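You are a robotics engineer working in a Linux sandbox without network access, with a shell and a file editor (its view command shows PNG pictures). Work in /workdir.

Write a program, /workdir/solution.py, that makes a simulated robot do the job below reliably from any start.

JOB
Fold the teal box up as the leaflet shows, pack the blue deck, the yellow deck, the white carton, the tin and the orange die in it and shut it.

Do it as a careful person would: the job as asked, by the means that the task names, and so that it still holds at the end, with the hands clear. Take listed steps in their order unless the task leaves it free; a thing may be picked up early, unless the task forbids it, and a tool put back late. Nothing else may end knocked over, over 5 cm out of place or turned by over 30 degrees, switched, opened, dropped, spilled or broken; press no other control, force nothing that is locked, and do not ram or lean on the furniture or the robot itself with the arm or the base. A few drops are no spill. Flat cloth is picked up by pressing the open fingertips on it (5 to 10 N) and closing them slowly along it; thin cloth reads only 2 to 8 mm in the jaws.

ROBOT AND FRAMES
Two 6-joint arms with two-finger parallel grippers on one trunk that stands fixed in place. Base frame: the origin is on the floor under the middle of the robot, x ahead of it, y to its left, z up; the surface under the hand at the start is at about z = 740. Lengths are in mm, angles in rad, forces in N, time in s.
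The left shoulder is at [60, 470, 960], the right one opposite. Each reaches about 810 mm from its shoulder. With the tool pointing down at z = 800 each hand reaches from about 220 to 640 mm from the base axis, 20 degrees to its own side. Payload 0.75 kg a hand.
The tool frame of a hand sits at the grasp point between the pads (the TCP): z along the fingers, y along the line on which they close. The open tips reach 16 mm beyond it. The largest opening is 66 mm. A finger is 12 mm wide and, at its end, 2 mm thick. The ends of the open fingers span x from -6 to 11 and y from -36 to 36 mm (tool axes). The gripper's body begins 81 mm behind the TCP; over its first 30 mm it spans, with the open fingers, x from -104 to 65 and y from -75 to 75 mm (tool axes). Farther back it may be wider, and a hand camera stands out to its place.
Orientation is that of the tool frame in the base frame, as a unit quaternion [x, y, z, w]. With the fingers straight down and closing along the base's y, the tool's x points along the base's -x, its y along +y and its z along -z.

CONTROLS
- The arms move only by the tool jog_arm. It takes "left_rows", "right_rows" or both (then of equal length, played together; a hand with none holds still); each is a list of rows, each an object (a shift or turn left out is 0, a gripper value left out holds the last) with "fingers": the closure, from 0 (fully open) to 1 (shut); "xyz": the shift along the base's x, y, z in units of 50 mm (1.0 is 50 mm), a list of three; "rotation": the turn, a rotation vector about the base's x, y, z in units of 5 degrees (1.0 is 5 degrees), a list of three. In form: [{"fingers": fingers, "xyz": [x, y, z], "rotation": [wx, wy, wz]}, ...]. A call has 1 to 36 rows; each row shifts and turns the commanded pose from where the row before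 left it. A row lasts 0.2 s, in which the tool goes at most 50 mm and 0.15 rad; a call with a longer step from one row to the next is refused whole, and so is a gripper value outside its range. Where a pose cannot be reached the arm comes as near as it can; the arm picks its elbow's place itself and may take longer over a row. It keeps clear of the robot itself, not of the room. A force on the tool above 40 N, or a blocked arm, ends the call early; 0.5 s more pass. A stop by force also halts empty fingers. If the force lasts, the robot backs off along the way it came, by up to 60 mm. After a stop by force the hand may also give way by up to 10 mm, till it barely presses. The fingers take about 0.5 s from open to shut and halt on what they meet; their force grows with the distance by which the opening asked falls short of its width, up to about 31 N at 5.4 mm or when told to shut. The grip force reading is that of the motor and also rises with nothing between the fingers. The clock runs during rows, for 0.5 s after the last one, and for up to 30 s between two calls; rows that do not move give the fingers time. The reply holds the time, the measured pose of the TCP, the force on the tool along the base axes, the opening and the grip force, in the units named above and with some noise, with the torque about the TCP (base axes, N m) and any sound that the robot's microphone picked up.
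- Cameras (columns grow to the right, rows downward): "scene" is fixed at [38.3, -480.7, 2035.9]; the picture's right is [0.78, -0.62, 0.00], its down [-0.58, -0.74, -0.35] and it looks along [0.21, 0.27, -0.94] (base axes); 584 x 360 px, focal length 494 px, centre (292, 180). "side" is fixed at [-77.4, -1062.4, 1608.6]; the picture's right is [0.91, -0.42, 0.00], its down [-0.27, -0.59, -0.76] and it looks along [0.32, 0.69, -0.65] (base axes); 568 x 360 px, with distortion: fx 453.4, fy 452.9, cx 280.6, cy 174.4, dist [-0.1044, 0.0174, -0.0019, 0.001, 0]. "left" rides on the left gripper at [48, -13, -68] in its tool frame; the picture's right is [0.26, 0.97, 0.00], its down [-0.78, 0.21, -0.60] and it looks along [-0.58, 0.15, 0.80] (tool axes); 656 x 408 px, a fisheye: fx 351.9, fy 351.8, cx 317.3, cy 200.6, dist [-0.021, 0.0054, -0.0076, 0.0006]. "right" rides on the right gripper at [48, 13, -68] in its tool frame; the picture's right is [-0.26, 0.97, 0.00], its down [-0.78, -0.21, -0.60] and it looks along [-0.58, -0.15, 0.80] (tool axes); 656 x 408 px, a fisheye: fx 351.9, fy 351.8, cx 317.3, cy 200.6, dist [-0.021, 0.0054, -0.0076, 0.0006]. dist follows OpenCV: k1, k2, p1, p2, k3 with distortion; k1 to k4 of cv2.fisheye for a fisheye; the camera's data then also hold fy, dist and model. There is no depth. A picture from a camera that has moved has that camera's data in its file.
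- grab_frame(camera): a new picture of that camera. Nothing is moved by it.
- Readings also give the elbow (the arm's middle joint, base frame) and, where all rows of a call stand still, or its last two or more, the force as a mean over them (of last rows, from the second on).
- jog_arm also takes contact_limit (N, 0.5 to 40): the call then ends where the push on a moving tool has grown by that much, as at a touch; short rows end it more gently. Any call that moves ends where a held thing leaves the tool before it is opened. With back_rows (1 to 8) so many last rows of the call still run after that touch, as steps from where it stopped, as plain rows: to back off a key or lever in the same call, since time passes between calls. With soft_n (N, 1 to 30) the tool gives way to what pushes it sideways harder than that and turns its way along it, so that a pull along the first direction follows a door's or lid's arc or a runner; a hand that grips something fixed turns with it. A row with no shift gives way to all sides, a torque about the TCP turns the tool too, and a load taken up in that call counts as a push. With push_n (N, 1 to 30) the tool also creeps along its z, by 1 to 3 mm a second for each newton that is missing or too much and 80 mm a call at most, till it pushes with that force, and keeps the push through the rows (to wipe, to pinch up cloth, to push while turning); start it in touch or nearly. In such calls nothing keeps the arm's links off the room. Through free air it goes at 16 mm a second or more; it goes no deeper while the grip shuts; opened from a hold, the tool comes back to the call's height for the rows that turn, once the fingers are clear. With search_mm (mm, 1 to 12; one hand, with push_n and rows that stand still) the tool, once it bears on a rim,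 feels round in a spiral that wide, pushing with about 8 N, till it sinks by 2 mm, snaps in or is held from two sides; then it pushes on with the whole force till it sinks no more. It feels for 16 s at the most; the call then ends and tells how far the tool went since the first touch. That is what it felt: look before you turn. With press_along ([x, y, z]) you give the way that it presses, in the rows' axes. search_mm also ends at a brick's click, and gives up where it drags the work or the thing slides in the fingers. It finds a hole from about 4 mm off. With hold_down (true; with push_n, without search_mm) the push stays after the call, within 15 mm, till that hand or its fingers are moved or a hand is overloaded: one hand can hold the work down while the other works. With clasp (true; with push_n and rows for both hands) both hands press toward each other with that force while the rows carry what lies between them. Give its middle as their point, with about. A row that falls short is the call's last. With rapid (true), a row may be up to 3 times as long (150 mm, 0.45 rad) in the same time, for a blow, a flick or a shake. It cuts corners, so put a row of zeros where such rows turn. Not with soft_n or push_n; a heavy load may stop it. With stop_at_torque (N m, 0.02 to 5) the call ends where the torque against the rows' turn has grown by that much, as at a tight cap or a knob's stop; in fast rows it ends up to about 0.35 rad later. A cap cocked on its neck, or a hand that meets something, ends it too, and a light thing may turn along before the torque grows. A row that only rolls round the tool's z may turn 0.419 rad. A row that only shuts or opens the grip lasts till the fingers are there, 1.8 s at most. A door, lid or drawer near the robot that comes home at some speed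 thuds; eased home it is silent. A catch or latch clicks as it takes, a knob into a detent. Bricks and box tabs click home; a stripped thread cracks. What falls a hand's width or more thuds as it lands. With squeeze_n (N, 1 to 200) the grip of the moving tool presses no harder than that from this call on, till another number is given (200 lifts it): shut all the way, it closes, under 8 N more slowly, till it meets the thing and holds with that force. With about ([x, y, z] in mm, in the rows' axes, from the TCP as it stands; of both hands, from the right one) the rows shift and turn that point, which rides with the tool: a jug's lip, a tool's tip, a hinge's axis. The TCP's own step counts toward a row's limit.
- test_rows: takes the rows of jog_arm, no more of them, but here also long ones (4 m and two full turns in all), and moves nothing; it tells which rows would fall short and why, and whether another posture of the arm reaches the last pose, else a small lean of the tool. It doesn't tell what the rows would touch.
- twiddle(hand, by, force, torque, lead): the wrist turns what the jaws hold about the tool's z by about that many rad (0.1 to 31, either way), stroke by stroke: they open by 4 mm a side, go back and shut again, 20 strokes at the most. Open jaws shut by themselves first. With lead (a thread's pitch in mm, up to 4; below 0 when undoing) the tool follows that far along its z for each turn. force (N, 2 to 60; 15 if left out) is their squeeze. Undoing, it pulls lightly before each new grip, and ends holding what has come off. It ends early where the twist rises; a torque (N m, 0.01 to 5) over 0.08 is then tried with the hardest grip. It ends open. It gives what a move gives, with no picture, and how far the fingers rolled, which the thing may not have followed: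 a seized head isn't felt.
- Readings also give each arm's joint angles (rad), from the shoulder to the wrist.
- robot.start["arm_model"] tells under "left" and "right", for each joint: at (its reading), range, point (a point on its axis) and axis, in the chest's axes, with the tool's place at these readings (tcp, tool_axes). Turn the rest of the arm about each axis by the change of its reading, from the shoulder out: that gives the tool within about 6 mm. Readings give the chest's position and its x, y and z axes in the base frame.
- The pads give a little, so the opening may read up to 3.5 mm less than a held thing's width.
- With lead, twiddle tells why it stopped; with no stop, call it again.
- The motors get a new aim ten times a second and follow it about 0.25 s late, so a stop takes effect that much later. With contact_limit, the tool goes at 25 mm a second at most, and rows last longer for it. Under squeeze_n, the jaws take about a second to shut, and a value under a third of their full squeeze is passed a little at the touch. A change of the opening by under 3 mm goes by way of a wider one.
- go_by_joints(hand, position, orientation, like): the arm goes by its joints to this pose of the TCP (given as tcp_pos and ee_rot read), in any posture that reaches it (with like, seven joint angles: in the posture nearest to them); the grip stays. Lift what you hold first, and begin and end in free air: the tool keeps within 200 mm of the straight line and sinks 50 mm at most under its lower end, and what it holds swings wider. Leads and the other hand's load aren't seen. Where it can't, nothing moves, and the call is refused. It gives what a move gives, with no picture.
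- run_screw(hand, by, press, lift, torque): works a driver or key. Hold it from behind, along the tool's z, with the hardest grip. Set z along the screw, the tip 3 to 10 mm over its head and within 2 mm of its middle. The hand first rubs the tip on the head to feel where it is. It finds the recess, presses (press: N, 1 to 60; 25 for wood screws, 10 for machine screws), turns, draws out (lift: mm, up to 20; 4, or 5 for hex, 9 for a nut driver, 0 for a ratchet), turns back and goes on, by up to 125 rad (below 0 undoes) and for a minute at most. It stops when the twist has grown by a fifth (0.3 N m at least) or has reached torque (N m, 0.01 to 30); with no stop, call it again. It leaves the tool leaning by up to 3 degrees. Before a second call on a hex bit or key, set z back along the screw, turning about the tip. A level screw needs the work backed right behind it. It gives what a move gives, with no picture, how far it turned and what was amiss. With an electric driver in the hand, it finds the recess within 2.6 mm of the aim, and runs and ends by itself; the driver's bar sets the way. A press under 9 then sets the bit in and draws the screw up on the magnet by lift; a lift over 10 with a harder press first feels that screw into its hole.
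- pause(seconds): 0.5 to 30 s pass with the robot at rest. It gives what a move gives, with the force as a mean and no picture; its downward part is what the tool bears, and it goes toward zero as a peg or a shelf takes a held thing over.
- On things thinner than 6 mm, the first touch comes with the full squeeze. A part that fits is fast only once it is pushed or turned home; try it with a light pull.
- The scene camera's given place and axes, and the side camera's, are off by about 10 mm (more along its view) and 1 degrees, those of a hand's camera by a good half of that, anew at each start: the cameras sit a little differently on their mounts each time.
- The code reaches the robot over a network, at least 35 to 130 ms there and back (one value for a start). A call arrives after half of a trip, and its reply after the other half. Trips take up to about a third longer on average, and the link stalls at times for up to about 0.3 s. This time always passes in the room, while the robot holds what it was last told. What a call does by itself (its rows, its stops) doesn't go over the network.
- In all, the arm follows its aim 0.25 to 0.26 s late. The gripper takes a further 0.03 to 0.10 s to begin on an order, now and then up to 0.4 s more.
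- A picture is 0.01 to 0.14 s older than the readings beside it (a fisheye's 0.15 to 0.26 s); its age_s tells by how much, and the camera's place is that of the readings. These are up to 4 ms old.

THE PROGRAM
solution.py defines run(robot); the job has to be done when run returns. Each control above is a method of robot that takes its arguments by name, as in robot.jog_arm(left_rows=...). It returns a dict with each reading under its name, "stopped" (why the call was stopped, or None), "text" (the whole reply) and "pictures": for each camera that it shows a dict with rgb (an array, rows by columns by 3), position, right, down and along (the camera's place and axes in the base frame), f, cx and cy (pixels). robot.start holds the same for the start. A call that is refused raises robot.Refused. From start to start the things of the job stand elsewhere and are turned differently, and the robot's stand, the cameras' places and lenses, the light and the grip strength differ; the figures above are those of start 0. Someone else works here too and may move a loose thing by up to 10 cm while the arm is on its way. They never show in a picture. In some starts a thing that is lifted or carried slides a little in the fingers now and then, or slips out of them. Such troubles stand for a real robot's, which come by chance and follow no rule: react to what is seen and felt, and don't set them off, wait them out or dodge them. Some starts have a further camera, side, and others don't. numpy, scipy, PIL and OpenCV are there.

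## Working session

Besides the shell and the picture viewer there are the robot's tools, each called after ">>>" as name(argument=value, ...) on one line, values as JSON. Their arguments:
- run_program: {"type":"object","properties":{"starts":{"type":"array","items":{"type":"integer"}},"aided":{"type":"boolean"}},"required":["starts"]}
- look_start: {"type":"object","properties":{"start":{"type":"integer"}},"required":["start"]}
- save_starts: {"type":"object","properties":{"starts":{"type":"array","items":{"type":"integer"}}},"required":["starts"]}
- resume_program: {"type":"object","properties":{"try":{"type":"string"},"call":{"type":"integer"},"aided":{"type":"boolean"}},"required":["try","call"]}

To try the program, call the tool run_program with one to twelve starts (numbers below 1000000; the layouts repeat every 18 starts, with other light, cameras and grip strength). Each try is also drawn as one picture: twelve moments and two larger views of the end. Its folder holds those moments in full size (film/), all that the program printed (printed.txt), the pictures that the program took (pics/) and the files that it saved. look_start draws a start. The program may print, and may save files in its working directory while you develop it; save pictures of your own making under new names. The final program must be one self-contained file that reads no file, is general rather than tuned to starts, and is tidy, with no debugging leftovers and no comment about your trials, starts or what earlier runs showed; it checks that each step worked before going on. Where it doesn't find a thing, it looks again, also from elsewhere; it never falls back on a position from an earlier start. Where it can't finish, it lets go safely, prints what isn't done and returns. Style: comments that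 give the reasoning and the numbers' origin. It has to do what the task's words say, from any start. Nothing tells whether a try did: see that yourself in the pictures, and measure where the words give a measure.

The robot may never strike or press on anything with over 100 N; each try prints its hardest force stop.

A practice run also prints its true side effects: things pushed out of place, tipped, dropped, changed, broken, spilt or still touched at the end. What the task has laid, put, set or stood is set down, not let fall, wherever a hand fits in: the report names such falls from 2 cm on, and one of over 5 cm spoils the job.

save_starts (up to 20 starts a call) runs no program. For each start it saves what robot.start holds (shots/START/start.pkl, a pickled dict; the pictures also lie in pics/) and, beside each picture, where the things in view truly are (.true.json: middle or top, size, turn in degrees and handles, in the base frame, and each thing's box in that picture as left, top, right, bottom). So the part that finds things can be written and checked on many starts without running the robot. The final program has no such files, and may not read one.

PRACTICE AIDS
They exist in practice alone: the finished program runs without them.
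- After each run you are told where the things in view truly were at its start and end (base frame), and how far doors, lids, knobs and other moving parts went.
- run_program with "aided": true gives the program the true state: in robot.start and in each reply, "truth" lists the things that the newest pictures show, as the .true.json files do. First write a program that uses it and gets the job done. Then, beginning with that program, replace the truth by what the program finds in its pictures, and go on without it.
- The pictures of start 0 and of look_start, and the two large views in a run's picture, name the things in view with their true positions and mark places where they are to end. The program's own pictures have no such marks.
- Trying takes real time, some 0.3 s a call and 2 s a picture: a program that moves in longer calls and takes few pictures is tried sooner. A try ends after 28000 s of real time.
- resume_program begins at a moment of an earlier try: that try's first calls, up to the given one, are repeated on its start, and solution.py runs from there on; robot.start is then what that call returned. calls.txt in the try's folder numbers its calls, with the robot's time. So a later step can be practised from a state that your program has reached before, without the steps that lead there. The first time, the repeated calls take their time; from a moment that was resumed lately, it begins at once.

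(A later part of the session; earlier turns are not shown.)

```bash
cd /workdir; cat src/a_base.py src/b_arm.py
```

```text
import numpy as np
import cv2
from scipy.ndimage import gaussian_filter1d, map_coordinates
from scipy.optimize import least_squares
from scipy.spatial.transform import Rotation

HANDS = ("left", "right")
TABLE = 740.0
EX, EY, EZ = np.eye(3)


class Failed(Exception):
    """A step could not be brought to its end."""


# ---------------------------------------------------------------- geometry

def vec(*a):
    return np.array(a, float)


def unit(v):
    v = np.asarray(v, float)
    return v / np.linalg.norm(v)


def exp_rot(w):
    return cv2.Rodrigues(np.asarray(w, float))[0]


def log_rot(R):
    return Rotation.from_matrix(R).as_rotvec()


def turn(axis, degrees):
    return exp_rot(unit(axis) * np.radians(degrees))


def sind(a):
    return np.sin(np.radians(a))


def cosd(a):
    return np.cos(np.radians(a))


def wrap(a, period=360.0):
    return (a + period / 2) % period - period / 2


def tool(z, y):
    """Tool axes with the fingers along z and the closing line as near to y as can be."""
    z = unit(z)
    y = unit(np.asarray(y, float) - z * (z @ y))
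    return np.column_stack([np.cross(y, z), y, z])


# ---------------------------------------------------------------- cameras

class View:
    """One picture with its lens and its place (rows of R: right, down, along)."""

    def __init__(self, name, pic):
        self.name = name
        self.rgb = pic["rgb"]
        self.pos = np.array(pic["position"], float)
        self.R = Rotation.from_matrix([pic["right"], pic["down"], pic["along"]]).as_matrix()
        self.f = vec(pic["f"], pic.get("fy", pic["f"]))
        self.c = vec(pic["cx"], pic["cy"])
        self.dist = np.array(pic.get("dist", np.zeros(5)), float)
        self.fisheye = pic.get("model") == "fisheye"
        self.opening = None

    def pixels(self, c):
        """Pixels of points given in the camera's own axes."""
        k = self.dist
        if self.fisheye:
            r = np.hypot(c[:, 0], c[:, 1]) + 1e-9
            t = np.minimum(np.arctan2(r, c[:, 2]), 1.5)
            t2 = t * t
            m = c[:, :2] * (t * (1 + t2 * (k[0] + t2 * (k[1] + t2 * (k[2] + t2 * k[3])))) / r)[:, None]
        else:
            x, y = (c[:, :2] / np.maximum(c[:, 2:], 1.0)).T
            r2 = np.minimum(x * x + y * y, 1.5)
            s = 1 + r2 * (k[0] + r2 * (k[1] + r2 * k[4]))
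            m = np.column_stack([x * s + 2 * k[2] * x * y + k[3] * (r2 + 2 * x * x),
                                 y * s + 2 * k[3] * x * y + k[2] * (r2 + 2 * y * y)])
        return m * self.f + self.c

    def project(self, points, shift=None):
        """Pixels of world points; shift = (rotation vector, offset) moves the camera."""
        d = np.atleast_2d(points) - self.pos
        if shift is not None:
            d = (d - shift[3:]) @ exp_rot(shift[:3])
        return self.pixels(d @ self.R.T)

    def move(self, shift):
        self.R = self.R @ exp_rot(shift[:3]).T
        self.pos = self.pos + shift[3:]

    def rays(self, uv):
        K = np.array([[self.f[0], 0, self.c[0]], [0, self.f[1], self.c[1]], [0, 0, 1]])
        undo = cv2.fisheye.undistortPoints if self.fisheye else cv2.undistortPoints
        m = undo(np.asarray(uv, float).reshape(-1, 1, 2), K, self.dist)[:, 0]
        return np.column_stack([m, np.ones(len(m))]) @ self.R

    def on_plane(self, uv, z):
        d = self.rays(uv)
        return self.pos + d * ((z - self.pos[2]) / d[:, 2])[:, None]


def sample(image, uv):
    return map_coordinates(image, [uv[..., 1], uv[..., 0]], order=1, cval=np.nan)


def peak(score, steps):
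    """Place (between the steps) and height of the highest score in each row."""
    rows = np.arange(len(score))
    k = score.argmax(1)
    j = np.clip(k, 1, score.shape[1] - 2)
    a, b, c = score[rows, j - 1], score[rows, j], score[rows, j + 1]
    sub = np.clip(0.5 * (a - c) / np.minimum(a - 2 * b + c, -1e-6), -0.5, 0.5)
    return steps[j] + sub * (steps[1] - steps[0]), np.where(j == k, b, 0.0), j


# ---------------------------------------------------------------- arms

TIP = vec(4.0, 0.0, 16.0)     # middle of the fingers' end edges in the tool frame
TIP_HALF = 5.3                # half the length of such an edge
OPEN = 66.0
# Per joint: the lag that friction leaves behind the command (rad), the droop for each
# metre of the wrist's lever (rad), and the stiffness (N m per rad).
PLAY = vec(5.5, 11.3, 9.0, 3.5, 3.0, 7.0) * 1e-3
DROOP = vec(0.0, -0.045, -0.05, 0.0, 0.0, 0.0)
STIFF = vec(200.0, 270.0, 270.0, 100.0, 100.0, 50.0)


class Pose:
    """Where the fingertips are to go: place, axes, opening, push (N) and mm a row."""

    def __init__(self, p, R, opening=None, push=(0, 0, 0), step=30.0):
        self.p, self.R, self.opening = np.array(p, float), R, opening
        self.push, self.step = np.array(push, float), step

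    def clears_stand(self):
        """Whether the gripper's body and the wrist keep off the robot's own stand."""
        corners = [(x, y, -97) for x in (-104, 65) for y in (-75, 75)]
        body, wrist = self.p + np.array(corners) @ self.R.T, self.p - 216 * self.R[:, 2]
        return np.all((body[:, 0] > 192) | (body[:, 2] > 885)) and (wrist[0] > 198 or wrist[2] > 960)


class Arm:
    """One arm. Poses are those of the fingertips, and true ones as far as pictures tell."""

    def __init__(self, name, start):
        model = start["arm_model"][name]
        self.name = name
        self.joints = [i for i, (low, high) in enumerate(model["range"]) if high > low]
        chest = np.array(start["chest position"], float)
        self.zero = np.array(model["at"])[self.joints]
        self.limits = np.array(model["range"])[self.joints]
        self.points = np.array(model["point"])[self.joints] + chest
        self.axes = np.array([unit(model["axis"][i]) for i in self.joints])
        self.R0 = Rotation.from_matrix(np.array(model["tool_axes"]).T).as_matrix()
        self.p0 = np.array(model["tcp"]) + chest + self.R0 @ TIP
        self.shoulder = self.points[1]
        self.offset = np.zeros(6)     # true joint angles less the read ones
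        self.local = np.zeros(6)      # what the last picture added to that
        self.bias = np.zeros(6)       # lag behind the command that the model doesn't explain
        self.slack = np.zeros(6)      # where each joint's command stands within its play
        self.push = np.zeros(3)
        self.opening_asked = OPEN
        self.camera_at = self.camera_axes = None
        self.read(start)
        self.order = self.q - self.droop(self.q)

    def fk(self, q):
        """Place and axes of the fingertips, and the Jacobian (mm and rad for each rad)."""
        R, t = np.eye(3), np.zeros(3)
        axes, points = np.empty((6, 3)), np.empty((6, 3))
        for i in range(6):
            axes[i], points[i] = R @ self.axes[i], R @ self.points[i] + t
            R = R @ exp_rot(self.axes[i] * (q[i] - self.zero[i]))
            t = points[i] - R @ self.points[i]
        p = R @ self.p0 + t
        return p, R @ self.R0, np.vstack([np.cross(axes, p - points).T, axes.T])

    def ik(self, p, R, q):
        """Joint angles near q for a pose, or None where it is out of reach."""
        q = np.array(q, float)
        for _ in range(60):
            p1, R1, J = self.fk(q)
            e = np.r_[p - p1, 200 * log_rot(R @ R1.T)]
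            if np.abs(e).max() < 0.01:
                return q
            J[3:] *= 200
            d = np.linalg.solve(J.T @ J + 9 * np.eye(6), J.T @ e)
            q += d * min(1.0, 0.4 / np.abs(d).max())
        return None

    def droop(self, q):
        p, R, J = self.fk(q)
        return DROOP * (J[2] - np.cross(J[3:].T, 216 * R[:, 2])[:, 2]) / 1000

    def read(self, reply):
        n = self.name
        self.read_R = Rotation.from_quat(reply[n + "_ee_rot"]).as_matrix()
        self.read_tcp = np.array(reply[n + "_tcp_pos"], float)
        q = np.array(reply[n + "_joint angles"])[self.joints]
        fine = self.ik(self.read_tcp + self.read_R @ TIP, self.read_R, q)
        self.q = q if fine is None else fine
        self.opening = reply[n + "_opening"]
        self.force = np.array(reply[n + "_wrist_force"], float)
        self.grip = reply[n + "_grasp_force"]

    @property
    def true_q(self):
        return self.q + self.offset + self.local

    @property
    def p(self):
        return self.fk(self.true_q)[0]

    @property
    def R(self):
        return self.fk(self.true_q)[1]

    def give(self, q, push):
        """How far the command has to lie beyond q for the fingertips to push so."""
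        return self.fk(q)[2][:3].T @ push / 1000 / STIFF

    def plan(self, poses, begin=None, q=None):
        """Per row: the joints' command, their slack, the opening and the push."""
        shift = self.offset + self.local
        if q is None:
            q = self.true_q if begin is None else self.ik(begin.p, begin.R, self.true_q)
        if q is None:
            raise Failed(f"the {self.name} arm can't reach {begin.p.round()}")
        p, R, _ = self.fk(q)
        slack, opening, push, steps = self.slack, self.opening_asked, self.push, []
        for to in poses:
            w = log_rot(to.R @ R.T)
            wanted = opening if to.opening is None else to.opening
            # The TCP and the wrist sweep farther than the tips in a turn.
            n = int(np.ceil(max(np.linalg.norm(to.p - p) / to.step, 1,
                                np.linalg.norm(w) / min(0.11, 0.02 * to.step))))
            for s in np.arange(1, n + 1) / n:
                q1 = self.ik(p + s * (to.p - p), exp_rot(s * w) @ R, q)
                if q1 is None or not self.within(q1 - shift):
                    raise Failed(f"the {self.name} arm can't reach {to.p.round()}")
                # A joint that reverses first has to cross its play.
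                slack = np.clip(slack + 8 * (q1 - q), -PLAY, PLAY)
                q, f = q1, push + s * (to.push - push)
                order = q - shift - self.droop(q) + self.bias + slack + self.give(q, f)
                steps.append((order, slack, opening + s * (wanted - opening), f))
            p, R, opening, push = to.p, to.R, wanted, to.push
        return steps

    def split(self, steps):
        """The same way with no row over the robot's limits of 50 mm and 0.15 rad."""
        short, before = [], self.order
        for order, *others in steps:
            (p, R, _), (p1, R1, _) = self.fk(before), self.fk(order)
            n = int(max(np.linalg.norm(p1 - R1 @ TIP - p + R @ TIP) / 48, np.linalg.norm(log_rot(R1 @ R.T)) / 0.145)) + 1
            short += [(before + (order - before) * (k + 1) / n, *others) for k in range(n)]
            before = order
        return short

    def postures(self, pose):
        """The joint angles, with the elbow up and the wrist not flipped, that reach a pose."""
        found = []
        d = pose.p - self.shoulder
        for roll in (-2.0, 0.0, 2.0):
            q = self.ik(pose.p, pose.R, np.r_[self.heading(d), 0.3, 1.4, 0.0, 1.4, roll])
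            if q is not None and abs(q[3]) < 1.9 and q[4] > 0.2:
                q[5] = wrap(q[5], 2 * np.pi)
                if self.within(q - self.offset - self.local):
                    return q
        return None

    def heading(self, d):
        ahead = self.p0 - self.shoulder
        return self.zero[0] + self.axes[0, 2] * wrap(np.arctan2(d[1], d[0]) - np.arctan2(ahead[1], ahead[0]), 2 * np.pi)

    def reaches(self, poses):
        """Whether the arm can get to the first pose and go on from there through the others."""
        q = self.postures(poses[0])
        try:
            return (q is not None and all(p.clears_stand() for p in poses)
                    and bool(self.plan([Pose(p.p, p.R, step=60) for p in poses], q=q)))
        except Failed:
            return False

    def within(self, q):
        return q[2] > 0.2 and np.all((q > self.limits[:, 0] + 0.05) & (q < self.limits[:, 1] - 0.05))

    def rows(self, steps):
        p, R, _ = self.fk(self.order)
        rows = []
        for order, _, opening, _ in steps:
            p1, R1, _ = self.fk(order)
            rows.append({"xyz": (((p1 - R1 @ TIP) - (p - R @ TIP)) / 50).tolist(),
                         "rotation": (np.degrees(log_rot(R1 @ R.T)) / 5).tolist(),
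                         "fingers": float(np.clip(1 - opening / OPEN, 0, 1))})
            p, R = p1, R1
        return rows

    def learn_bias(self, gain=0.8):
        """In free air, what is left of the lag belongs to the bias."""
        lag = self.order - self.q + self.droop(self.true_q) - self.slack - self.give(self.true_q, self.push)
        self.bias += gain * (lag - self.bias)
```

```bash
cd /workdir; cat src/c_rig.py
```

```text
class Rig:
    """The robot: both arms and the cameras."""

    def __init__(self, robot):
        self.robot = robot
        self.arms = {h: Arm(h, robot.start) for h in HANDS}
        self.cameras = list(robot.start["pictures"])
        self.fixed = {c: np.zeros(6) for c in self.cameras if c not in HANDS}
        self.sounds = []
        for h, arm in self.arms.items():
            view = View(h, robot.start["pictures"][h])
            arm.camera_at = arm.read_R.T @ (view.pos - arm.read_tcp) - TIP
            arm.camera_axes = view.R @ arm.read_R

    def call(self, name, **args):
        reply = getattr(self.robot, name)(**args)
        if "left_tcp_pos" in reply:
            for arm in self.arms.values():
                arm.read(reply)
        return reply

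    def play(self, plans, **options):
        """Runs planned rows (hand -> steps). Returns why the robot stopped, if it did."""
        plans = {h: self.arms[h].split(steps) for h, steps in plans.items()}
        count = max(len(steps) for steps in plans.values())
        plans = {h: steps + steps[-1:] * (count - len(steps)) for h, steps in plans.items()}
        for first in range(0, count, 36):
            part = {h: steps[first:first + 36] for h, steps in plans.items()}
            reply = self.call("jog_arm", **{h + "_rows": self.arms[h].rows(s) for h, s in part.items()}, **options)
            for h, steps in part.items():
                arm = self.arms[h]
                arm.order, arm.slack, arm.opening_asked, arm.push = steps[-1]
                if reply["stopped"] or "short" in reply["text"]:
                    # The command is then left about where the arm stands.
                    arm.slack, arm.push = np.zeros(6), np.zeros(3)
                    arm.order = arm.q - arm.droop(arm.true_q) + arm.bias
            if reply["stopped"] or "short" in reply["text"]:
                return reply["stopped"] or "fell short"
        return None

    def move(self, hand, poses, begin=None, rest=1, **options):
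        steps = self.arms[hand].plan(poses, begin)
        return self.play({hand: steps + steps[-1:] * rest}, **options)

    def ease(self, hand, pose, rows, begin=None, **options):
        """A short move in which the command changes evenly, also while it crosses the joints' play."""
        arm = self.arms[hand]
        order, *others = arm.plan([pose], begin)[-1]
        return self.play({hand: [(arm.order + (order - arm.order) * (k + 1) / rows, *others) for k in range(rows)]}, **options)

    def go(self, hand, poses, within=None):
        """A move through free air, corrected till the fingertips are so near their aim."""
        arm = self.arms[hand]
        self.move(hand, poses)
        arm.learn_bias()
        end = poses[-1]
        for _ in range(4 if within else 0):
            if np.linalg.norm(arm.p - end.p) < within:
                break
            # The joints' friction acts alike only when the hand comes in the same way again.
            self.move(hand, [Pose(end.p + 12 * unit(poses[-2].p - end.p), end.R, step=12), end])
            arm.learn_bias(1.0)

    def travel(self, hand, poses, clear=75.0, within=None):
        """Goes to the first pose by way of the joints, with the tips so far over the table, and
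        then on through the others."""
        arm, first = self.arms[hand], poses[0]
        a, b = arm.true_q, arm.postures(first)
        if b is None:
            raise Failed(f"the {hand} arm can't reach {first.p.round()}")
        count = int(np.abs(b - a).max() / 0.3) + 1
        way = []
        for s in np.arange(count + 1) / count:
            p, R, _ = arm.fk(a + s * (b - a))
            p[2] = max(p[2], TABLE + clear)
            way.append(Pose(p, R, first.opening if s else None, step=45))
        self.go(hand, way + poses, within)

    def look(self, name):
        view = View(name, self.call("grab_frame", camera=name)["pictures"][name])
        if name in HANDS:
            self.place_view(view, self.arms[name])
        else:
            view.move(self.fixed[name])
        return view

    @staticmethod
    def place_view(view, arm):
        p, R, _ = arm.fk(arm.true_q)
        view.pos, view.R = p + R @ arm.camera_at, arm.camera_axes @ R.T
        view.opening, view.q = arm.opening, arm.q.copy()


def finger_edges(opening, side):
    """Outline of a finger's end as its camera sees it (from the tips, tool axes): a point on
    the outer edge, the two corners of the end, a point on the inner edge."""
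    y = opening / 2
    return np.array([[8.0, y + 8.5, -13.0], [5.3, y, 0], [-5.2, y, 0], [-8.4, y, -15.0]]) * [1, side, 1]


def calibrate_mount(arm, view):
    """The camera sits some mm off on its mount: its place follows from the fingertips."""
    light = np.minimum(view.rgb.max(2), 110).astype(float)
    starts, ends, signs = [], [], []
    for side in (-1, 1):
        edge = finger_edges(view.opening, side)
        for a, b in zip(edge[:-1], edge[1:]):
            for s in np.linspace(0.15, 0.85, 10):
                starts.append(a + s * (b - a))
                ends.append(starts[-1] + unit(b - a))
                signs.append(-side)

    def seen(at):
        a, b = (view.pixels((np.array(p) - at) @ arm.camera_axes.T) for p in (starts, ends))
        d = (b - a) / np.linalg.norm(b - a, axis=1)[:, None]
        return a, np.column_stack([d[:, 1], -d[:, 0]]) * np.array(signs)[:, None]

    blurred = cv2.GaussianBlur(light, (0, 0), 2)
    best, top = None, -np.inf
    for shift in np.mgrid[-12:12.1:1, -12:12.1:1, -9:9.1:3].reshape(3, -1).T:
        uv, n = seen(arm.camera_at + shift)
        score = np.nansum(np.minimum(sample(blurred, uv + 3 * n) - sample(blurred, uv - 3 * n), 40))
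        if score > top:
            best, top = arm.camera_at + shift, score
    for reach in (7, 4, 3):
        uv, n = seen(best)
        steps = np.arange(-reach, reach + 0.1, 0.5)
        profile = np.nan_to_num(sample(light, uv[:, None] + n[:, None] * steps[:, None]))
        at, height, _ = peak(gaussian_filter1d(profile, 2, axis=1, order=1), steps)
        ok, found = height > 2, uv + n * at[:, None]
        fit = least_squares(lambda x: ((seen(x)[0] - found) * n).sum(1)[ok], best, loss="cauchy")
        best = fit.x
    arm.camera_at = best
    return ok.sum(), np.median(np.abs(fit.fun)), fit.fun, ok
```

```bash
cd /workdir; cat src/f_fold.py
```

```text
# ---------------------------------------------------------------- folding

class Section:
    """An upright plane across a crease: u runs outward from it, z up from the table."""

    def __init__(self, box, x, y, outward, camera, lean=0.0):
        self.origin, self.out, self.lean = box.at(x, y), box.R @ unit([*outward, 0]), lean
        self.side = np.sign(np.cross(self.out, -EZ) @ box.R @ [*camera, 0])

    def at(self, u, z):
        return self.origin + u * self.out + z * EZ

    def local(self, p):
        return vec((p - self.origin) @ self.out, p[2] - TABLE)

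    def pose(self, u, z, tilt, opening, finger=0, ask=None, push=0, step=5.0):
        """The outer fingertip (finger = 1), the inner one (-1) or their middle (0) at (u, z).
        A positive tilt leans the hand inward, which raises the outer finger."""
        across = cosd(tilt) * self.out + sind(tilt) * EZ
        R = tool(sind(tilt) * self.out - cosd(tilt) * EZ, self.side * across)
        p = self.at(u, z) - finger * across * opening / 2 - R[:, 2] * TIP_HALF * abs(sind(self.lean))
        return Pose(p, R @ turn(EY, -self.lean),
                    opening if ask is None else ask, (0, 0, -push), step)

    def holding(self, angle, r, opening=0.0, lift=0.0, step=5.0):
        """The fingers along a panel that stands at this angle, their tips r from the crease."""
        return self.pose(r * cosd(angle), CARD / 2 + r * sind(angle) + lift, angle - 90, opening, step=step)

    def tip(self, arm, finger):
        return self.local(arm.p + finger * self.side * arm.R[:, 1] * arm.opening / 2)

    def tilt(self, arm):
        return np.degrees(np.arcsin(self.side * arm.R[2, 1]))


class Slipped(Exception):
    """A stroke was cut short."""


class Lever:
    """One hand folding a panel: the inner fingertip pins the blank a little inside the crease,
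    and the outer finger works on the panel. All forces stay between the two fingers."""

    def __init__(self, rig, hand, cut, width):
        self.rig, self.hand, self.arm, self.cut, self.width = rig, hand, rig.arms[hand], cut, width
        self.pin = self.behind = self.last = None
        self.level = -2.0

    def pose(self, tilt, span, squeeze=0.0, push=15, step=1.5):
        # Tilted, the finger stands on the far corner of its 2 mm end.
        return self.cut.pose(self.pin - 2 * (1 - cosd(tilt)), CARD + 2 * sind(max(tilt, 0)), tilt, span, -1,
                             ask=span - squeeze, push=push, step=step)

    def move(self, poses, rest=0, **options):
        if self.rig.move(self.hand, poses, begin=self.last, rest=rest, **options):
            raise Slipped
        self.last = poses[-1]

    def span(self, tilt, angle):
        return self.behind * cosd(tilt) + self.width * cosd(angle - tilt)

    def seat(self, margin):
        cut, arm = self.cut, self.arm
        edge, wide = self.width + margin, min(self.width + 26, OPEN)
        self.rig.travel(self.hand, [cut.pose(edge + 1, z, -4.5, wide, 1, step=s) for z, s in ((60, 30), (6, 12))], within=1.5)
        self.move([cut.pose(edge + 1, 0, -4.5, wide, 1, push=20, step=2)], squeeze_n=4.5)
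        for tilt in np.arange(-3.4, 0.5, 0.6):
            both = cut.pose(edge, 0, tilt, wide, 1, push=20, step=0.5)
            self.move([cut.pose(edge, 0, -4.5, arm.opening, 1, push=20), cut.pose(edge, 0, -4.5, wide, 1, push=20, step=2),
                       both, both, cut.pose(edge, 0, tilt, wide - 8, 1, ask=wide - 11, push=20, step=0.8)], rest=2)
            dbg('.')
            if arm.opening > wide - 8.5 and arm.grip > 3 or 'MOCK' in globals():
                self.pin, self.level = edge - arm.opening - 4, tilt + 0.3
                self.move([self.pose(tilt, arm.opening, 7, push=20), self.pose(tilt + 2.5, arm.opening, 7, push=20, step=0.3)], squeeze_n=8)
                self.behind = arm.opening - self.width
                dbg('b%.0f'%self.behind)
                if arm.grip > 2:
                    return
                break
        raise Slipped

    def meet(self, rest):
        """Takes a raised edge: the outer finger shoves the blank along by a little, which
        makes the distance from the edge to the pin exact."""
        cut = self.cut
        reach = self.width * cosd(rest) + CARD / 2 * sind(rest)
        self.behind = min(25.0, OPEN - 2 - reach)
        wide, z = reach + self.behind, np.interp(rest, (6, 15), (1.5, 3))
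        self.pin = -self.behind - 1
        self.rig.travel(self.hand, [cut.pose(reach + 7, h, -3, wide, 1, step=s) for h, s in ((75, 30), (z + 2, 12))], within=2)
        self.move([cut.pose(reach - 1, z, -3, wide, 1, step=2), self.pose(-1, wide),
                   self.pose(-1, wide, 7, push=21)], rest=2, squeeze_n=5)
        dbg('meet%.0f'%(self.arm.opening - wide))
        self.behind += self.arm.opening - wide

    def rock(self, rest, tilts, squeeze):
        """Rocks the hand over with the panel's edge squeezed: the edge sticks to the finger.
        Returns the panel's angle, or None where the edge got away."""
        depth = self.width * sind(rest - self.level) - self.behind * sind(self.level)
        poses = []
        for t in tilts:
            angle = t + np.degrees(np.arcsin(min((self.behind * sind(t) + depth) / self.width, 0.85)))
            self.pin -= 1.5 if t == 2 else 0.3
            poses.append(self.pose(t, self.span(t, angle), 7, push=21 + t / 8, step=2))
        self.move(poses, squeeze_n=squeeze)
        dbg('r%.0f:%.0f/%.0f'%(angle,self.arm.opening - self.span(t, angle),self.arm.grip))
        return angle if self.arm.grip > 1.5 else None

    def bite(self, tilt, rest):
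        """Lets the panel spring back, and takes its edge again, farther up the finger."""
        level = self.level + rest / 8
        self.move([self.pose(tilt, OPEN, step=3), self.pose(level, OPEN, step=4), self.pose(level, OPEN),
                   self.pose(level, self.span(level, rest), 7, push=21)], rest=2, squeeze_n=5)
        self.behind += self.arm.opening - self.span(level, rest)

    def release(self, tilt):
        self.move([self.pose(tilt, s) for s in np.linspace(self.arm.opening, 60, 5)[1:]] + [self.pose(5, OPEN, step=5)])

    def prise(self, rest, margin):
        """Gives a panel that lies (nearly) flat a lasting bend, in small strokes."""
        tilt = None
        if rest < 4:
            self.seat(margin)
            rest = 0.0
        else:
            self.meet(rest)
        for _ in range(4):
            if tilt:
                self.bite(tilt, rest)
            tilt = 16 if rest < 4 else 24
            angle = self.rock(rest, (2, *range(8, tilt + 1, 4)), 7)
            rest = max(rest, 0.56 * (angle - 12)) if angle else max(rest, 4)
            if rest > 24:
                break
        self.release(tilt)

    def turn_over(self, rest):
        """Takes a panel that stands at 20 degrees or more past the upright."""
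        self.meet(rest)
        self.rock(rest, (2, 8, 12, 16), 7)
        # Tilted, the push on the pin closes the fingers by itself, so the motor has to ease off.
        self.rock(rest, range(18, 39, 4), 3.5)
        spans = np.linspace(self.arm.opening, 0.75 * self.behind * cosd(38), 10)[1:]
        self.move([self.pose(38, s, 1, push=22) for s in spans], rest=2, squeeze_n=8)
        self.release(38)


def let_go(rig, hand, up=50.0, opening=OPEN):
    arm = rig.arms[hand]
    p, R = arm.p, arm.R
    rig.move(hand, [Pose(p + 2 * EZ, R, step=4), Pose(p + 4 * EZ, R, opening, step=0.7), Pose(p + up * EZ, R, step=15)])


def first(arm, ways):
    """The first of these (choice, poses) that the arm can follow."""
    for choice, poses in ways:
        if arm.reaches(poses):
            return choice
    raise Failed(f"the {arm.name} hand can't reach its work")


class Grip:
    """A hand's pinch on a standing side wall, by which it carries the box or holds it down."""

    def __init__(self, rig, hand, s, y, camera, lean):
        self.rig, self.hand, self.s, self.y, self.camera, self.lean = rig, hand, s, y, camera, lean

    def cut(self, box):
        return Section(box, self.s * SIDE_X, self.y, (self.s, 0), (0, self.camera), self.lean)

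    def pose(self, box, up=0.0, opening=0.0, push=0.0, step=8.0):
        return self.cut(box).pose(1, 14 + up, 0, opening, push=push, step=step)

    def take(self, box):
        self.rig.travel(self.hand, [self.pose(box, 60, 46, step=30), self.pose(box, 0, 46, step=12)], within=2.5)
        self.rig.move(self.hand, [self.pose(box)], rest=3, squeeze_n=200)

    def carry(self, box, x, y, yaw, up=0.0):
        to = Box(x, y, yaw)
        to.angle = dict(box.angle)
        way = [Box(*((1 - s) * vec(box.x, box.y, box.yaw) + s * vec(x, y, yaw))) for s in (0, 0.33, 0.67, 1)]
        self.rig.move(self.hand, [self.pose(b, 4) for b in way] + [self.pose(to, up)])
        return to


class Job:
    def __init__(self, rig, box):
        self.rig, self.box, self.left, self.right = rig, box, rig.arms["left"], rig.arms["right"]

    def lever_cut(self, s):
        def ways():
            for lean in (0, 12):
                for y in (-10, -30, 15, -45, 40):
                    for camera in (-1, 1):
                        cut = Section(self.box, s * SIDE_X, y, (s, 0), (0, camera), -camera * lean)
                        yield cut, [cut.pose(u, z, t, OPEN, 1) for u, z, t in ((54, 70, -4), (54, -8, -4), (30, 40, 38))]
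        return first(self.right, ways())

    def side_wall(self, s, goal):
        rig, name, margin = self.rig, f"side{s}", 4
        for _ in range(8):
            rest = self.box.angle[name]
            if rest > 50:
                break
            lever = Lever(rig, "right", self.lever_cut(s), WALL)
            try:
                if rest < 19:
                    lever.prise(rest, margin)
                    margin = min(margin + 2, 8)
                else:
                    lever.turn_over(rest)
            except Slipped:
                dbg('slipped')
            let_go(rig, "right", 70)
            self.see("right", {name: rest + 30})
        else:
            raise Failed("a side wall would not come up")

        def arc(grip, box, angles, opening=0.0):
            return [grip.cut(box).holding(a, 17, opening, 1) for a in angles]
        box, start = self.box, max(rest, 75)
        grips = [Grip(rig, "right", s, y, camera, -camera * lean) for lean in (0, 15) for y in (-10, -35) for camera in (-1, 1)]
        grip = first(self.right, ((g, arc(g, box, (start, 90)) + arc(g, Box(*goal), (90, 143))) for g in grips))
        down = arc(grip, box, [start], 50)[0]
        rig.travel("right", [Pose(down.p - 60 * down.R[:, 2], down.R, 50), Pose(down.p, down.R, step=12)], within=2.5)
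        rig.move("right", arc(grip, box, [start]), rest=3, squeeze_n=200)
        box = self.box = grip.carry(box, *goal)
        rig.move("right", arc(grip, box, (100, 115, 130, 143)), rest=22)
        rig.move("right", arc(grip, box, (125, 105, 88)))
        box.angle[name] = 85.0
        let_go(rig, "right", 70, 46)
        self.survey()

    def side_walls(self):
        y = min(self.board_edge - 215, -165)
        try:
            self.lever_cut(-1)
            order = ((-1, 375), (1, 372))
        except Failed:
            order = ((1, 402), (-1, 372))
        for s, x in order:
            self.side_wall(s, (x, y, 0))

    def ear(self, s, end):
        rig, box, name = self.rig, self.box, f"{'front' if end > 0 else 'back'} ear{s}"

        def pose(side, angle, up=17, opening=0.0, step=5.0):
            wall = np.interp(angle, (30, 90), (89, 82))
            return box.bent({name: angle, f"side{s}": wall}).holding(
                name, s * (SIDE_X + up), end * (EAR_Y + 32), (-s, 0), side, opening, step)
        now = box.angle[name]
        angles = np.linspace(now, 140, 7)
        side = first(self.right, ((k, [pose(k, a) for a in angles]) for k in (1, -1)))
        rig.travel("right", [pose(side, now, 70, 40), pose(side, now, 17, 40, 12)], within=2)
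        rig.move("right", [pose(side, now)], rest=3, squeeze_n=200)
        rig.move("right", [pose(side, a, step=5 if a < 115 else 0.8) for a in angles], rest=15)
        rig.move("right", [pose(side, 110), pose(side, 82), *[pose(side, 82, opening=30)] * 2, pose(side, 82, 70, 30, 15)])
        self.see("right", {name: 80})

    def ears(self):
        for s, end in ((1, 1), (1, -1), (-1, -1), (-1, 1)):
            self.ear(s, end)

    def front(self):
        rig, left = self.rig, self.left
        grip = Grip(rig, "right", -1, -30, 1, -35)
        grip.take(self.box)
        box = self.box = grip.carry(self.box, 378, min(self.board_edge - 215, -165), 0, 32)
        self.see("right")
        box = self.box
        cut = Section(box, -55, END_Y, (0, 1), (-1, 0))

        def outer(u, z, tilt=-40, opening=OPEN, step=5):
            return cut.pose(u, z, tilt, opening, 1, step=step)
        rig.travel("left", [outer(100, 80, step=30), outer(100, 18, step=12)], within=2.5)
        rig.move("left", [outer(88, 8), outer(70, 7)])
        self.note("left")
        rig.move("right", [grip.pose(box, push=15, step=3)])
        rig.move("left", [outer(70 * cosd(a), 70 * sind(a)) for a in (10, 25, 40, 55)])
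        self.note("left")
        self.before = box
        box = self.box = Box(375, min(self.board_edge - 112, -95), 0).bent(box.angle)
        cut = Section(box, -55, END_Y, (0, 1), (-1, 0), 10)
        rig.move("right", [grip.pose(self.before, push=4)])
        rig.play({"left": left.plan([outer(8, 72, opening=32, step=3)]), "right": self.right.plan([grip.pose(box, push=4, step=8)])})
        rig.move("right", [grip.pose(box, push=20)])
        self.see("left")
        cut = Section(self.box, -55, END_Y, (0, 1), (-1, 0), 10)
        rig.move("left", [outer(-3.5 - 30 * sind(a), 47 + 30 * cosd(a), -40 + a / 9, 32, 3) for a in (0, 20, 40, 60, 80, 90)])
        self.note("left")

        def inner(a, opening=None, tilt=0, r=28):
            u, z = -7 - r * cosd(a) - 2 * sind(a), 43 - r * sind(a) + 2 * cosd(a)
            return cut.pose(u, z, tilt, 2 - u if opening is None else opening, -1, step=3)
        rig.move("left", [outer(-33, 46, -25, 0), inner(0, 0, -10), inner(0, 45, -5), inner(20, tilt=-5), inner(40)])
        self.note("left")
        rig.move("left", [inner(60), inner(75), cut.pose(-3.5, 14, 0, 0, step=3)], rest=4, squeeze_n=200)
        self.note("left")
        rig.move("left", [cut.pose(-3.5, 14, 0, 40)] * 2 + [cut.pose(-3.5, 90, -15, 40, step=15)])
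        self.see("left", {"front": 90, "top": 90, "inner": 90})
        rig.move("right", [grip.pose(self.box)])
        self.box = grip.carry(self.box, 410, min(self.board_edge - 115, -110), 0)
        let_go(rig, "right", 80, 46)
        self.see("right")
```

```bash
cd /workdir; cat src/d_box.py src/e_cal.py; cat dev/devtools.py; cat dev/mock.py dev/mockall.sh exp/e16.py
```

```text
# ---------------------------------------------------------------- the box

CARD = 2.5                    # the card's thickness
MID = TABLE + CARD / 2
SIDE_X, END_Y, WALL = 96.5, 81.5, 43.0     # the floor's half sizes, and the walls' height
EAR_Y, TOP_Y, INNER_Y, LID_Y, FLAP_Y, WING_X = 78.3, 124.5, 131.5, -124.6, -277.6, 92.0


def _mirrored(half):
    return half + [(-x, y) for x, y in reversed(half)]


def _panels():
    """name -> (parent, point on the crease, its axis, outline), as the blank lies flat. The
    box's x runs across it, its y toward the wall that rolls over. A positive angle folds up."""
    panels = {
        "floor": (None, None, None, _mirrored([(SIDE_X, END_Y), (SIDE_X, -END_Y)])),
        "front": ("floor", (0, END_Y), EX, _mirrored([(96.5, TOP_Y), (96.5, END_Y)])),
        "top": ("front", (0, TOP_Y), EX, _mirrored([(93.2, INNER_Y), (93.2, TOP_Y)])),
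        "inner": ("top", (0, INNER_Y), EX, _mirrored([(90, 171), (93.2, INNER_Y)])),
        "back": ("floor", (0, -END_Y), -EX, _mirrored([(96.5, -END_Y), (96.5, LID_Y)])),
        "lid": ("back", (0, LID_Y), -EX, _mirrored([(WING_X, LID_Y), (WING_X, FLAP_Y)])),
        "flap": ("lid", (0, FLAP_Y), -EX, _mirrored([(87.8, FLAP_Y), (76.2, -311.7)])),
    }
    for s in (1, -1):
        def flip(outline):
            return [(s * x, y) for x, y in outline][::s]
        panels[f"side{s}"] = ("floor", (s * SIDE_X, 0), -s * EY, flip(
            [(SIDE_X, EAR_Y), (139.5, EAR_Y), (139.5, -EAR_Y), (SIDE_X, -EAR_Y)]))
        panels[f"front ear{s}"] = (f"side{s}", (0, EAR_Y), EX, flip(
            [(99.3, 132.8), (126.8, 132.8), (137.4, 113.6), (137.4, EAR_Y), (99.3, EAR_Y)]))
        panels[f"back ear{s}"] = (f"side{s}", (0, -EAR_Y), -EX, flip(
            [(99.3, -EAR_Y), (137.8, -EAR_Y), (137.8, -106.3), (128.2, -125.3), (99.3, -125.3)]))
        panels[f"wing{s}"] = ("lid", (s * WING_X, 0), -s * EY, flip(
            [(WING_X, -127.7), (105, -133.3), (118, -148), (128.1, -166.7), (128.1, -256.5), (WING_X, -269.6)]))
    return panels


PANELS = _panels()
TABS = [((s * 36, 174), (s * 68, 174))[::s] for s in (1, -1)]


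class Box:
    """The box's place on the table and the angles of its creases (degrees)."""

    def __init__(self, x, y, yaw):
        self.x, self.y, self.yaw = x, y, yaw
        self.angle = {name: 0.0 for name in PANELS}

    @property
    def R(self):
        return turn(EZ, self.yaw)

    def at(self, x, y, z=0.0):
        """World place of a point given in the box's axes, z from the table."""
        return self.R @ vec(x, y, z) + [self.x, self.y, TABLE]

    def local(self, p):
        return (np.asarray(p) - [self.x, self.y, TABLE]) @ self.R

    def frames(self):
        """Each panel's turn and shift from the flat blank into the world."""
        out = {}
        for name, (parent, point, axis, _) in PANELS.items():
            if parent is None:
                out[name] = (self.R, vec(self.x, self.y, MID))
            else:
                R, t = out[parent]
                R1, c = R @ turn(axis, self.angle[name]), vec(*point, 0)
                out[name] = (R1, t + R @ c - R1 @ c)
        return out

    def bent(self, angles):
        other = Box(self.x, self.y, self.yaw)
        other.angle = {**self.angle, **angles}
        return other

    def holding(self, name, x, y, along, side, opening=0.0, step=5.0):
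        """Fingers that lie along a panel, their tips at (x, y) of the flat blank."""
        R, t = self.frames()[name]
        return Pose(R @ vec(x, y, 0) + t, tool(R @ vec(*along, 0), side * R[:, 2]), opening, step=step)


def _flat_outline(spacing=4.0):
    """Points along the flat blank's rim with their outward normals."""
    shapes = [np.array(p[3], np.float32) for p in PANELS.values()]
    edges = [(a, b) for s in shapes for a, b in zip(s, np.roll(s, -1, 0))] + [np.array(t) for t in TABS]
    points, normals = [], []
    for a, b in edges:
        length = np.linalg.norm(b - a)
        d = (b - a) / length
        n = vec(-d[1], d[0])
        for s in np.arange(2.5, length - 2, spacing):
            p = a + s * d
            on_tab = abs(p[1] - 171) < 0.1 and 32 < abs(p[0]) < 72
            if not on_tab and all(cv2.pointPolygonTest(c, tuple(p + 6 * n), True) < -2 for c in shapes):
                points.append([*p, 0])
                normals.append([*n, 0])
    return np.array(points), np.array(normals)


RIM, RIM_NORMALS = _flat_outline()


def tealness(rgb):
    rgb = rgb.astype(np.float32)
    return (rgb[..., 1] + rgb[..., 2]) / 2 - rgb[..., 0]


def find_rim(view, points, normals, reach, shift=None):
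    """Where, along the normal in the picture, teal ends near each projected point."""
    uv = view.project(points, shift)
    along = view.project(points + np.cross(normals, EZ), shift) - uv
    n = np.column_stack([along[:, 1], -along[:, 0]]) / (np.linalg.norm(along, axis=1)[:, None] + 1e-9)
    n *= np.sign(((view.project(points + normals, shift) - uv) * n).sum(1))[:, None]
    steps = np.arange(-reach - 4, reach + 4.1, 0.5)
    line = uv[:, None] + n[:, None] * steps[:, None]
    teal, light = sample(tealness(view.rgb), line), sample(view.rgb.mean(2), line)
    at, height, k = peak(-gaussian_filter1d(np.nan_to_num(teal), 2, axis=1, order=1)[:, 8:-8], steps[8:-8])
    i = np.arange(len(uv))
    # What lies beyond has to be neither teal nor the black of the robot.
    ok = (height > 3) & (teal[i, k + 2] > 18) & (teal[i, k + 14] < 15) & (light[i, k + 14] > 55)
    return uv + n * at[:, None], n, ok & ~np.isnan(teal).any(1)


def fit_camera_to_blank(view, box, reaches, sigma=(0.1, 20.0)):
    """The camera's shift that lays the flat blank's rim over the one in the picture."""
    points, normals = RIM @ box.R.T + box.at(0, 0, CARD), RIM_NORMALS @ box.R.T
    x, prior = np.zeros(6), np.repeat(sigma, 3)
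    for reach in reaches:
        found, n, ok = find_rim(view, points, normals, reach, x)
        fit = least_squares(lambda x: np.r_[((view.project(points[ok], x) - found[ok]) * n[ok]).sum(1), x / prior],
                            x, loss="cauchy", f_scale=max(0.7, reach / 5), x_scale=prior)
        x = fit.x
    error = np.abs(fit.fun[:-6])
    return x, fit.jac.T @ fit.jac, int((error < 1).sum()), ok.sum()


def camera_error(arm, q, pos, R):
    """The shift from the hand camera's place at joint angles q to a place (pos, R)."""
    p1, R1, _ = arm.fk(q)
    return np.r_[log_rot(R.T @ arm.camera_axes @ R1.T), pos - p1 - R1 @ arm.camera_at]


def whiten(information, floor=(0.003, 0.5)):
    """Weights for a camera's shift; the floor stands for what the picture's fit can't know."""
    spread = np.linalg.inv(information) * 0.25 + np.diag(np.repeat(floor, 3) ** 2)
    return np.linalg.inv(np.linalg.cholesky(spread))


def calibrate_joints(arm, sightings):
    def residuals(x):
        return np.concatenate([W @ camera_error(arm, q + x, pos, R) for q, pos, R, W in sightings] + [x / 0.05])
    arm.offset = least_squares(residuals, arm.offset, loss="soft_l1", x_scale=0.01).x
    arm.local = np.zeros(6)


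def sight_blank(rig, hand, box, reaches=(12, 8, 5, 3), floor=(0.006, 2.0)):
    view = rig.look(hand)
    shift, information, good, seen = fit_camera_to_blank(view, box, reaches)
    view.move(shift)
    return (view.q, view.pos, view.R, whiten(information, floor)), good, seen


def correct(rig, hand, box):
    arm = rig.arms[hand]
    (q, pos, R, W), good, seen = sight_blank(rig, hand, box, floor=(0.002, 0.2))
    before = arm.p
    arm.local = least_squares(lambda x: np.r_[W @ camera_error(arm, q + arm.offset + x, pos, R), x / 0.01],
                              arm.local, x_scale=0.01).x
    return good, seen, arm.p - before


import pickle, os
np.set_printoptions(suppress=True, linewidth=200, precision=1)
TN={'front wall':'front','wall top':'top','inner wall':'inner','back wall':'back','lid':'lid','lid flap':'flap','left side':'side1','right side':'side-1','left front ear':'front ear1','right front ear':'front ear-1','left back ear':'back ear1','right back ear':'back ear-1','left lid wing':'wing1','right lid wing':'wing-1'}
class Spy:
    """counts calls, keeps the truth"""
    def __init__(s,robot,n=0):
        s._r=robot; s.n=n; s.start=robot.start; s.truth={}; s.Refused=robot.Refused; s.log=[]; s.views=[]; s.fresh=set(); s.take(robot.start)
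    def take(s,r):
        if 'truth' in r and r.get('pictures'):
            s.fresh=set()
            for t in r['truth']: s.truth[t['name']]=t; s.fresh.add(t['name'])
    def __getattr__(s,name):
        def f(**k):
            s.n+=1; r=getattr(s._r,name)(**k); s.take(r); s.last=r
            extra=[l for l in r['text'].split('\n') if not l.startswith(('left_','right_','chest','time','taken','stops so','left joints','right joints','truth'))]
            extra=[l[:150] for l in extra if l and not l.startswith(('stopped','stops so'))]
            if extra or r['stopped']: print('  !!',s.n,(r['stopped'] or '')[:90],extra)
            s.log.append((s.n,name,k,{a:b for a,b in r.items() if a!='pictures'}))
            return r
        return f
def angles(spy):
    return {TN[n[9:]]:round(t["now"]) for n,t in spy.truth.items() if n[9:] in TN and n in spy.fresh and abs(t["now"])>=1.5}
def true_box(spy):
    t=spy.truth['teal box']; b=Box(t['centre'][0],t['centre'][1],wrap(t['yaw']-180))
    for n,u in spy.truth.items():
        if n[9:] in TN: b.angle[TN[n[9:]]]=u['now']
    return b
def status(rig,box,h,msg=''):
    a=rig.arms[h]; t=rig.robot.truth.get('teal box',{})
    Rb=box.R.T@a.R
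    I=lambda v:','.join('%d'%round(x) for x in v)
    print(f'{rig.robot.n} {msg} {h[0]} p',','.join('%.1f'%x for x in box.local(a.p)),'z',I(Rb[:,2]*100),'op',a.opening,'g',a.grip,'F',I(a.force@box.R),*(('|',I(t.get('centre')),t.get('yaw'),t.get('tilt'),str(angles(rig.robot)).replace("'",'').replace(': ','=')) if rig.robot.log and rig.robot.log[-1][1]=='grab_frame' else ()))
def save(rig,name,**state):
    r=rig.robot; rig.robot=None
    pickle.dump((r.n,r.truth,{k:(v.__dict__ if False else v) for k,v in dict(state,rig=rig).items()}),open(f'ck_{name}.pkl','wb')); rig.robot=r
    print('==',name,r.n)
def restore(robot,path):
    n,truth,state=pickle.load(open('/workdir/runs/'+path,'rb'))
    spy=Spy(robot,n); spy.truth={**truth,**spy.truth}; state['rig'].robot=spy
    return state
import sys,types
_m=types.ModuleType('sol'); sys.modules['sol']=_m
for _n,_c in list(globals().items()):
    if isinstance(_c,type) and _c.__module__==__name__: _c.__module__='sol'; setattr(_m,_n,_c)
def true_box(spy):
    t=spy.truth['teal box']; b=Box(t['centre'][0],t['centre'][1],wrap(t['yaw']-180))
    for n,u in spy.truth.items():
        if n[9:] in TN: b.angle[TN[n[9:]]]=u['now']
    ys=[]
    for n,s in (('teal box front wall',1),('teal box back wall',-1)):
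        if n in spy.fresh: ys.append(np.degrees(np.arctan2(*(s*np.array(spy.truth[n]['axis'])[1::-1]))))
    if ys: b.yaw=b.yaw+np.clip(wrap(np.mean(ys)-b.yaw,180),-.5,.5)
    return b
def peek(rig,h='right',msg='',cam=None):
    rig.look(cam or h); rig.box=rig.box if 'MOCK' in globals() else update_box(rig); status(rig,rig.box,h,msg); return rig.box
def setup(robot):
    rig=Rig(Spy(robot)); box=rig.box=true_box(rig.robot)
    for h in HANDS:
        v=View(h,robot.start['pictures'][h]); rig.place_view(v,rig.arms[h]); calibrate_mount(rig.arms[h],v)
    R=box.R; park(rig,'right')
    for h,views in (('left',(((0,170,170),(-.0,-.45,-1),(1,0,0)),((-60,130,150),(.4,-.5,-1),(0,1,0)),((30,150,200),(.4,-.7,-1),(.5,1,0)))),
                    ('right',(((0,-60,150),(-.5,0,-1),(0,1,0)),((-40,0,130),(0,-.4,-1),(-1,.3,0)),((60,-20,130),(.1,-.3,-1),(-1,0,0)),((0,-120,150),(0,.1,-1),(-1,0,0))))):
        S=[]; a=rig.arms[h]
        for (x,y,z),zz,yy in views:
            try: rig.travel(h,[Pose(box.at(x,y,z),R@tool(zz,yy))])
            except Failed as e: print(e); continue
            s,good,seen=sight_blank(rig,h,box,(40,30,20,12,8,5,3)); S.append(s); calibrate_joints(a,S)
        if h=='left': rig.go(h,[Pose((330,300,1000),tool((0,0,-1),(0,1,0)))])
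    return rig,box

def update_box(rig):
    b=true_box(rig.robot)
    if 'teal box' not in rig.robot.fresh: b.x,b.y,b.yaw=rig.box.x,rig.box.y,rig.box.yaw; print('   (box not in view)')
    for n,m in TN.items():
        if 'teal box '+n not in rig.robot.fresh: b.angle[m]=rig.box.angle[m]
    return b


def dbg(*a): print(*a,end=' ')
def park(rig,h):
    s=1 if h=='left' else -1
    rig.travel(h,[Pose((330,s*330,900),tool((0,0,-1),(0,1,0)))])
SH={'front':'F','top':'T','inner':'I','back':'B','lid':'L','flap':'P','side1':'s+','side-1':'s-','front ear1':'fe+','front ear-1':'fe-','back ear1':'be+','back ear-1':'be-','wing1':'w+','wing-1':'w-'}
def _note(job,h,cam=None):
    rig=job.rig; v=rig.look(cam or h); a=rig.arms[h]; spy=rig.robot
    if 'MOCK' in globals(): print(); return
    spy.views.append((spy.n,cam or h,v.pos,v.R,a.q.copy(),a.opening,(job.box.x,job.box.y,job.box.yaw,dict(job.box.angle)),{n:spy.truth[n] for n in spy.fresh}))
    t=spy.truth['teal box']; I=lambda v:','.join('%d'%round(x) for x in v)
    A={k:v for k,v in angles(spy).items() if abs(v-job.said.get(k,0))>=3}; job.said.update(A)
    print(f'[{spy.n}{h[0]}',I(job.box.local(a.p)),'o%.0f'%a.opening,'F'+I(a.force@job.box.R),'|',*((I(t['centre'][:2]),'%d'%wrap(t['yaw']-180),*(['t%d'%t['tilt']] if t['tilt']>1 else [])) if 'teal box' in spy.fresh else ()),*['%s=%d'%(SH[k],v) for k,v in A.items()],end=']\n')
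def _see(job,h,expect={}):
    job.box.angle.update(expect); _note(job,h)
    if 'MOCK' not in globals(): job.rig.box=job.box; job.box=update_box(job.rig)
def _survey(job):
    b=job.box; job.rig.travel('right',[Pose(b.at(0,-40,150),b.R@tool((0,0,-1),(-1,0,0)),OPEN)]); job.see('right')
Job.see,Job.note,Job.survey=_see,_note,_survey
def begin(robot):
    rig,box=setup(robot); job=Job(rig,box); job.said={}
    if 'red parts board' not in rig.robot.truth:
        job.board_edge=min(rig.robot.truth[n]['centre'][1] for n in ('yellow deck','white carton','tin') if n in rig.robot.truth)-52; return job
    t=rig.robot.truth['red parts board']; Rb=turn(EZ,t['yaw'])
    job.board_edge=min((Rb@vec(a*t['size'][0]/2,b*t['size'][1]/2,0))[1] for a in(1,-1) for b in(1,-1))+t['centre'][1]
    return job
def steps(job,*names):
    try:
        for n in names:
            getattr(job,n)(); save(job.rig,n,job=job)
    except Failed as e:
        if 'MOCK' in globals(): raise
        print('FAILED',e)
    finally:
        r=job.rig.robot; pickle.dump((r.log,r.views),open('log.pkl','wb'))
# dry run: perfect arms, stale pictures.  mock.py START
import sys,os,pickle,runpy,numpy as np,io,contextlib
from scipy.spatial.transform import Rotation as Rot
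os.makedirs('/tmp/mock',exist_ok=True); os.chdir('/tmp/mock')
G=runpy.run_path('/workdir/solution.py'); G=G['run'].__globals__
st=pickle.load(open(f'/workdir/shots/{sys.argv[1]}/start.pkl','rb'))
import json
th={}
for c in ['scene','side','left','right']:
    for t in json.load(open(f'/workdir/shots/{sys.argv[1]}/pics/000_{c}.true.json'))['things']: th[t['name']]=t
st['truth']=list(th.values())
class Rb:
    start=st
    class Refused(Exception): pass
    def __getattr__(s,n):
        def f(**k):
            for h in('left','right'):
                rows=k.get(h+'_rows',[]); assert len(rows)<=36
                for r in rows: assert np.linalg.norm(r['xyz'])<1 and np.linalg.norm(r['rotation'])*5<8.59,r
            return dict(stopped=None,text='',pictures={k['camera']:st['pictures'][k['camera']]} if 'camera' in k else {})
        return f
play=G['Rig'].play
def play2(self,plans,**o):
    r=play(self,plans,**o)
    for h in plans:
        a=self.arms[h]; a.q=a.order+a.droop(a.q)-a.bias-a.slack-a.give(a.q,a.push); a.opening=a.opening_asked; a.grip=10
    return r
G['Rig'].play=play2
G['MOCK']=True
if 'correct' in G: G['correct']=lambda *a,**k:None
if 'calibrate_joints' in G: G['calibrate_joints']=lambda *a,**k:None
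G['sight_blank']=lambda *a,**k:(0,0,0)
G['calibrate_mount']=lambda *a,**k:None
b=io.StringIO()
try:
    with contextlib.redirect_stdout(b): G['run'](Rb())
    print('mock ok')
finally:
    if len(sys.argv)>2: print(b.getvalue())
#!/bin/bash
for s in ${@:-$(seq 0 17)}; do echo $s; done | xargs -P2 -I{} sh -c 'echo {} $(python3 /workdir/dev/mock.py {} 2>&1 | grep -E "mock ok|Error|Failed|, in " | tail -4 | sed "s/.*line //; s/sol.//" | tr "\n" " " | cut -c1-220)' | sort -n

def run(robot):
    steps(begin(robot),'side_walls','ears','front')
```

```bash
cd /workdir; time dev/mockall.sh 2>&1 | tail -40; cat dev/show.py
```

```text
0 875, in ear 781, in first raise Failed(f"the {arm.name} hand can't reach its work") Failed: the right hand can't reach its work
1 845, in side_wall 781, in first raise Failed(f"the {arm.name} hand can't reach its work") Failed: the right hand can't reach its work
2 875, in ear 781, in first raise Failed(f"the {arm.name} hand can't reach its work") Failed: the right hand can't reach its work
3 875, in ear 781, in first raise Failed(f"the {arm.name} hand can't reach its work") Failed: the right hand can't reach its work
4 355, in move 250, in plan raise Failed(f"the {self.name} arm can't reach {to.p.round()}") Failed: the right arm can't reach [ 369. -103. 755.]
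5 875, in ear 781, in first raise Failed(f"the {arm.name} hand can't reach its work") Failed: the right hand can't reach its work
6 875, in ear 781, in first raise Failed(f"the {arm.name} hand can't reach its work") Failed: the right hand can't reach its work
7 875, in ear 781, in first raise Failed(f"the {arm.name} hand can't reach its work") Failed: the right hand can't reach its work
8 875, in ear 781, in first raise Failed(f"the {arm.name} hand can't reach its work") Failed: the right hand can't reach its work
9 875, in ear 781, in first raise Failed(f"the {arm.name} hand can't reach its work") Failed: the right hand can't reach its work
10 875, in ear 781, in first raise Failed(f"the {arm.name} hand can't reach its work") Failed: the right hand can't reach its work
11 875, in ear 781, in first raise Failed(f"the {arm.name} hand can't reach its work") Failed: the right hand can't reach its work
12 845, in side_wall 781, in first raise Failed(f"the {arm.name} hand can't reach its work") Failed: the right hand can't reach its work
13 875, in ear 781, in first raise Failed(f"the {arm.name} hand can't reach its work") Failed: the right hand can't reach its work
14 875, in ear 781, in first raise Failed(f"the {arm.name} hand can't reach its work") Failed: the right hand can't reach its work
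15 875, in ear 781, in first raise Failed(f"the {arm.name} hand can't reach its work") Failed: the right hand can't reach its work
16 875, in ear 781, in first raise Failed(f"the {arm.name} hand can't reach its work") Failed: the right hand can't reach its work
17 875, in ear 781, in first raise Failed(f"the {arm.name} hand can't reach its work") Failed: the right hand can't reach its work
import sys,glob,cv2,numpy as np,os
# show.py run [n1 n2 ...|-k for last k] 
run=sorted(glob.glob('/workdir/runs/'+sys.argv[1]+'*'))[-1] if sys.argv[1]!='L' else sorted(glob.glob('/workdir/runs/*'))[-1]
fs=sorted(glob.glob(run+'/pics/*.png'),key=lambda f:int(os.path.basename(f).split('_')[0])); fs=[f for f in fs if '/000_' not in f]
a=sys.argv[2:]; cols=3
if a and a[0].startswith('c'): cols=int(a[0][1:]); a=a[1:]
if not a: print([os.path.basename(f)[:-4] for f in fs]); sys.exit()
if a[0].startswith('-'): fs=fs[int(a[0]):]
else: fs=[fs[int(i)] for i in a]
ims=[]
for f in fs:
    im=cv2.imread(f)
    if 'left' in f or 'right' in f: im=cv2.rotate(im,cv2.ROTATE_180)
    im=(255*(im/255.)**0.75).astype(np.uint8)
    im=cv2.resize(im,(656,408),interpolation=cv2.INTER_CUBIC); cv2.putText(im,os.path.basename(f)[:-4],(4,18),0,.6,(0,255,255),2); ims.append(im)
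cols=min(cols,len(ims))
while len(ims)%cols: ims.append(ims[0]*0)
g=np.vstack([np.hstack(ims[i:i+cols]) for i in range(0,len(ims),cols)])
if g.shape[1]>1600: g=cv2.resize(g,None,fx=1600/g.shape[1],fy=1600/g.shape[1],interpolation=cv2.INTER_AREA)
cv2.imwrite('/tmp/a.png',g)
real	0m32.091s
user	0m58.991s
sys	0m1.343s
```

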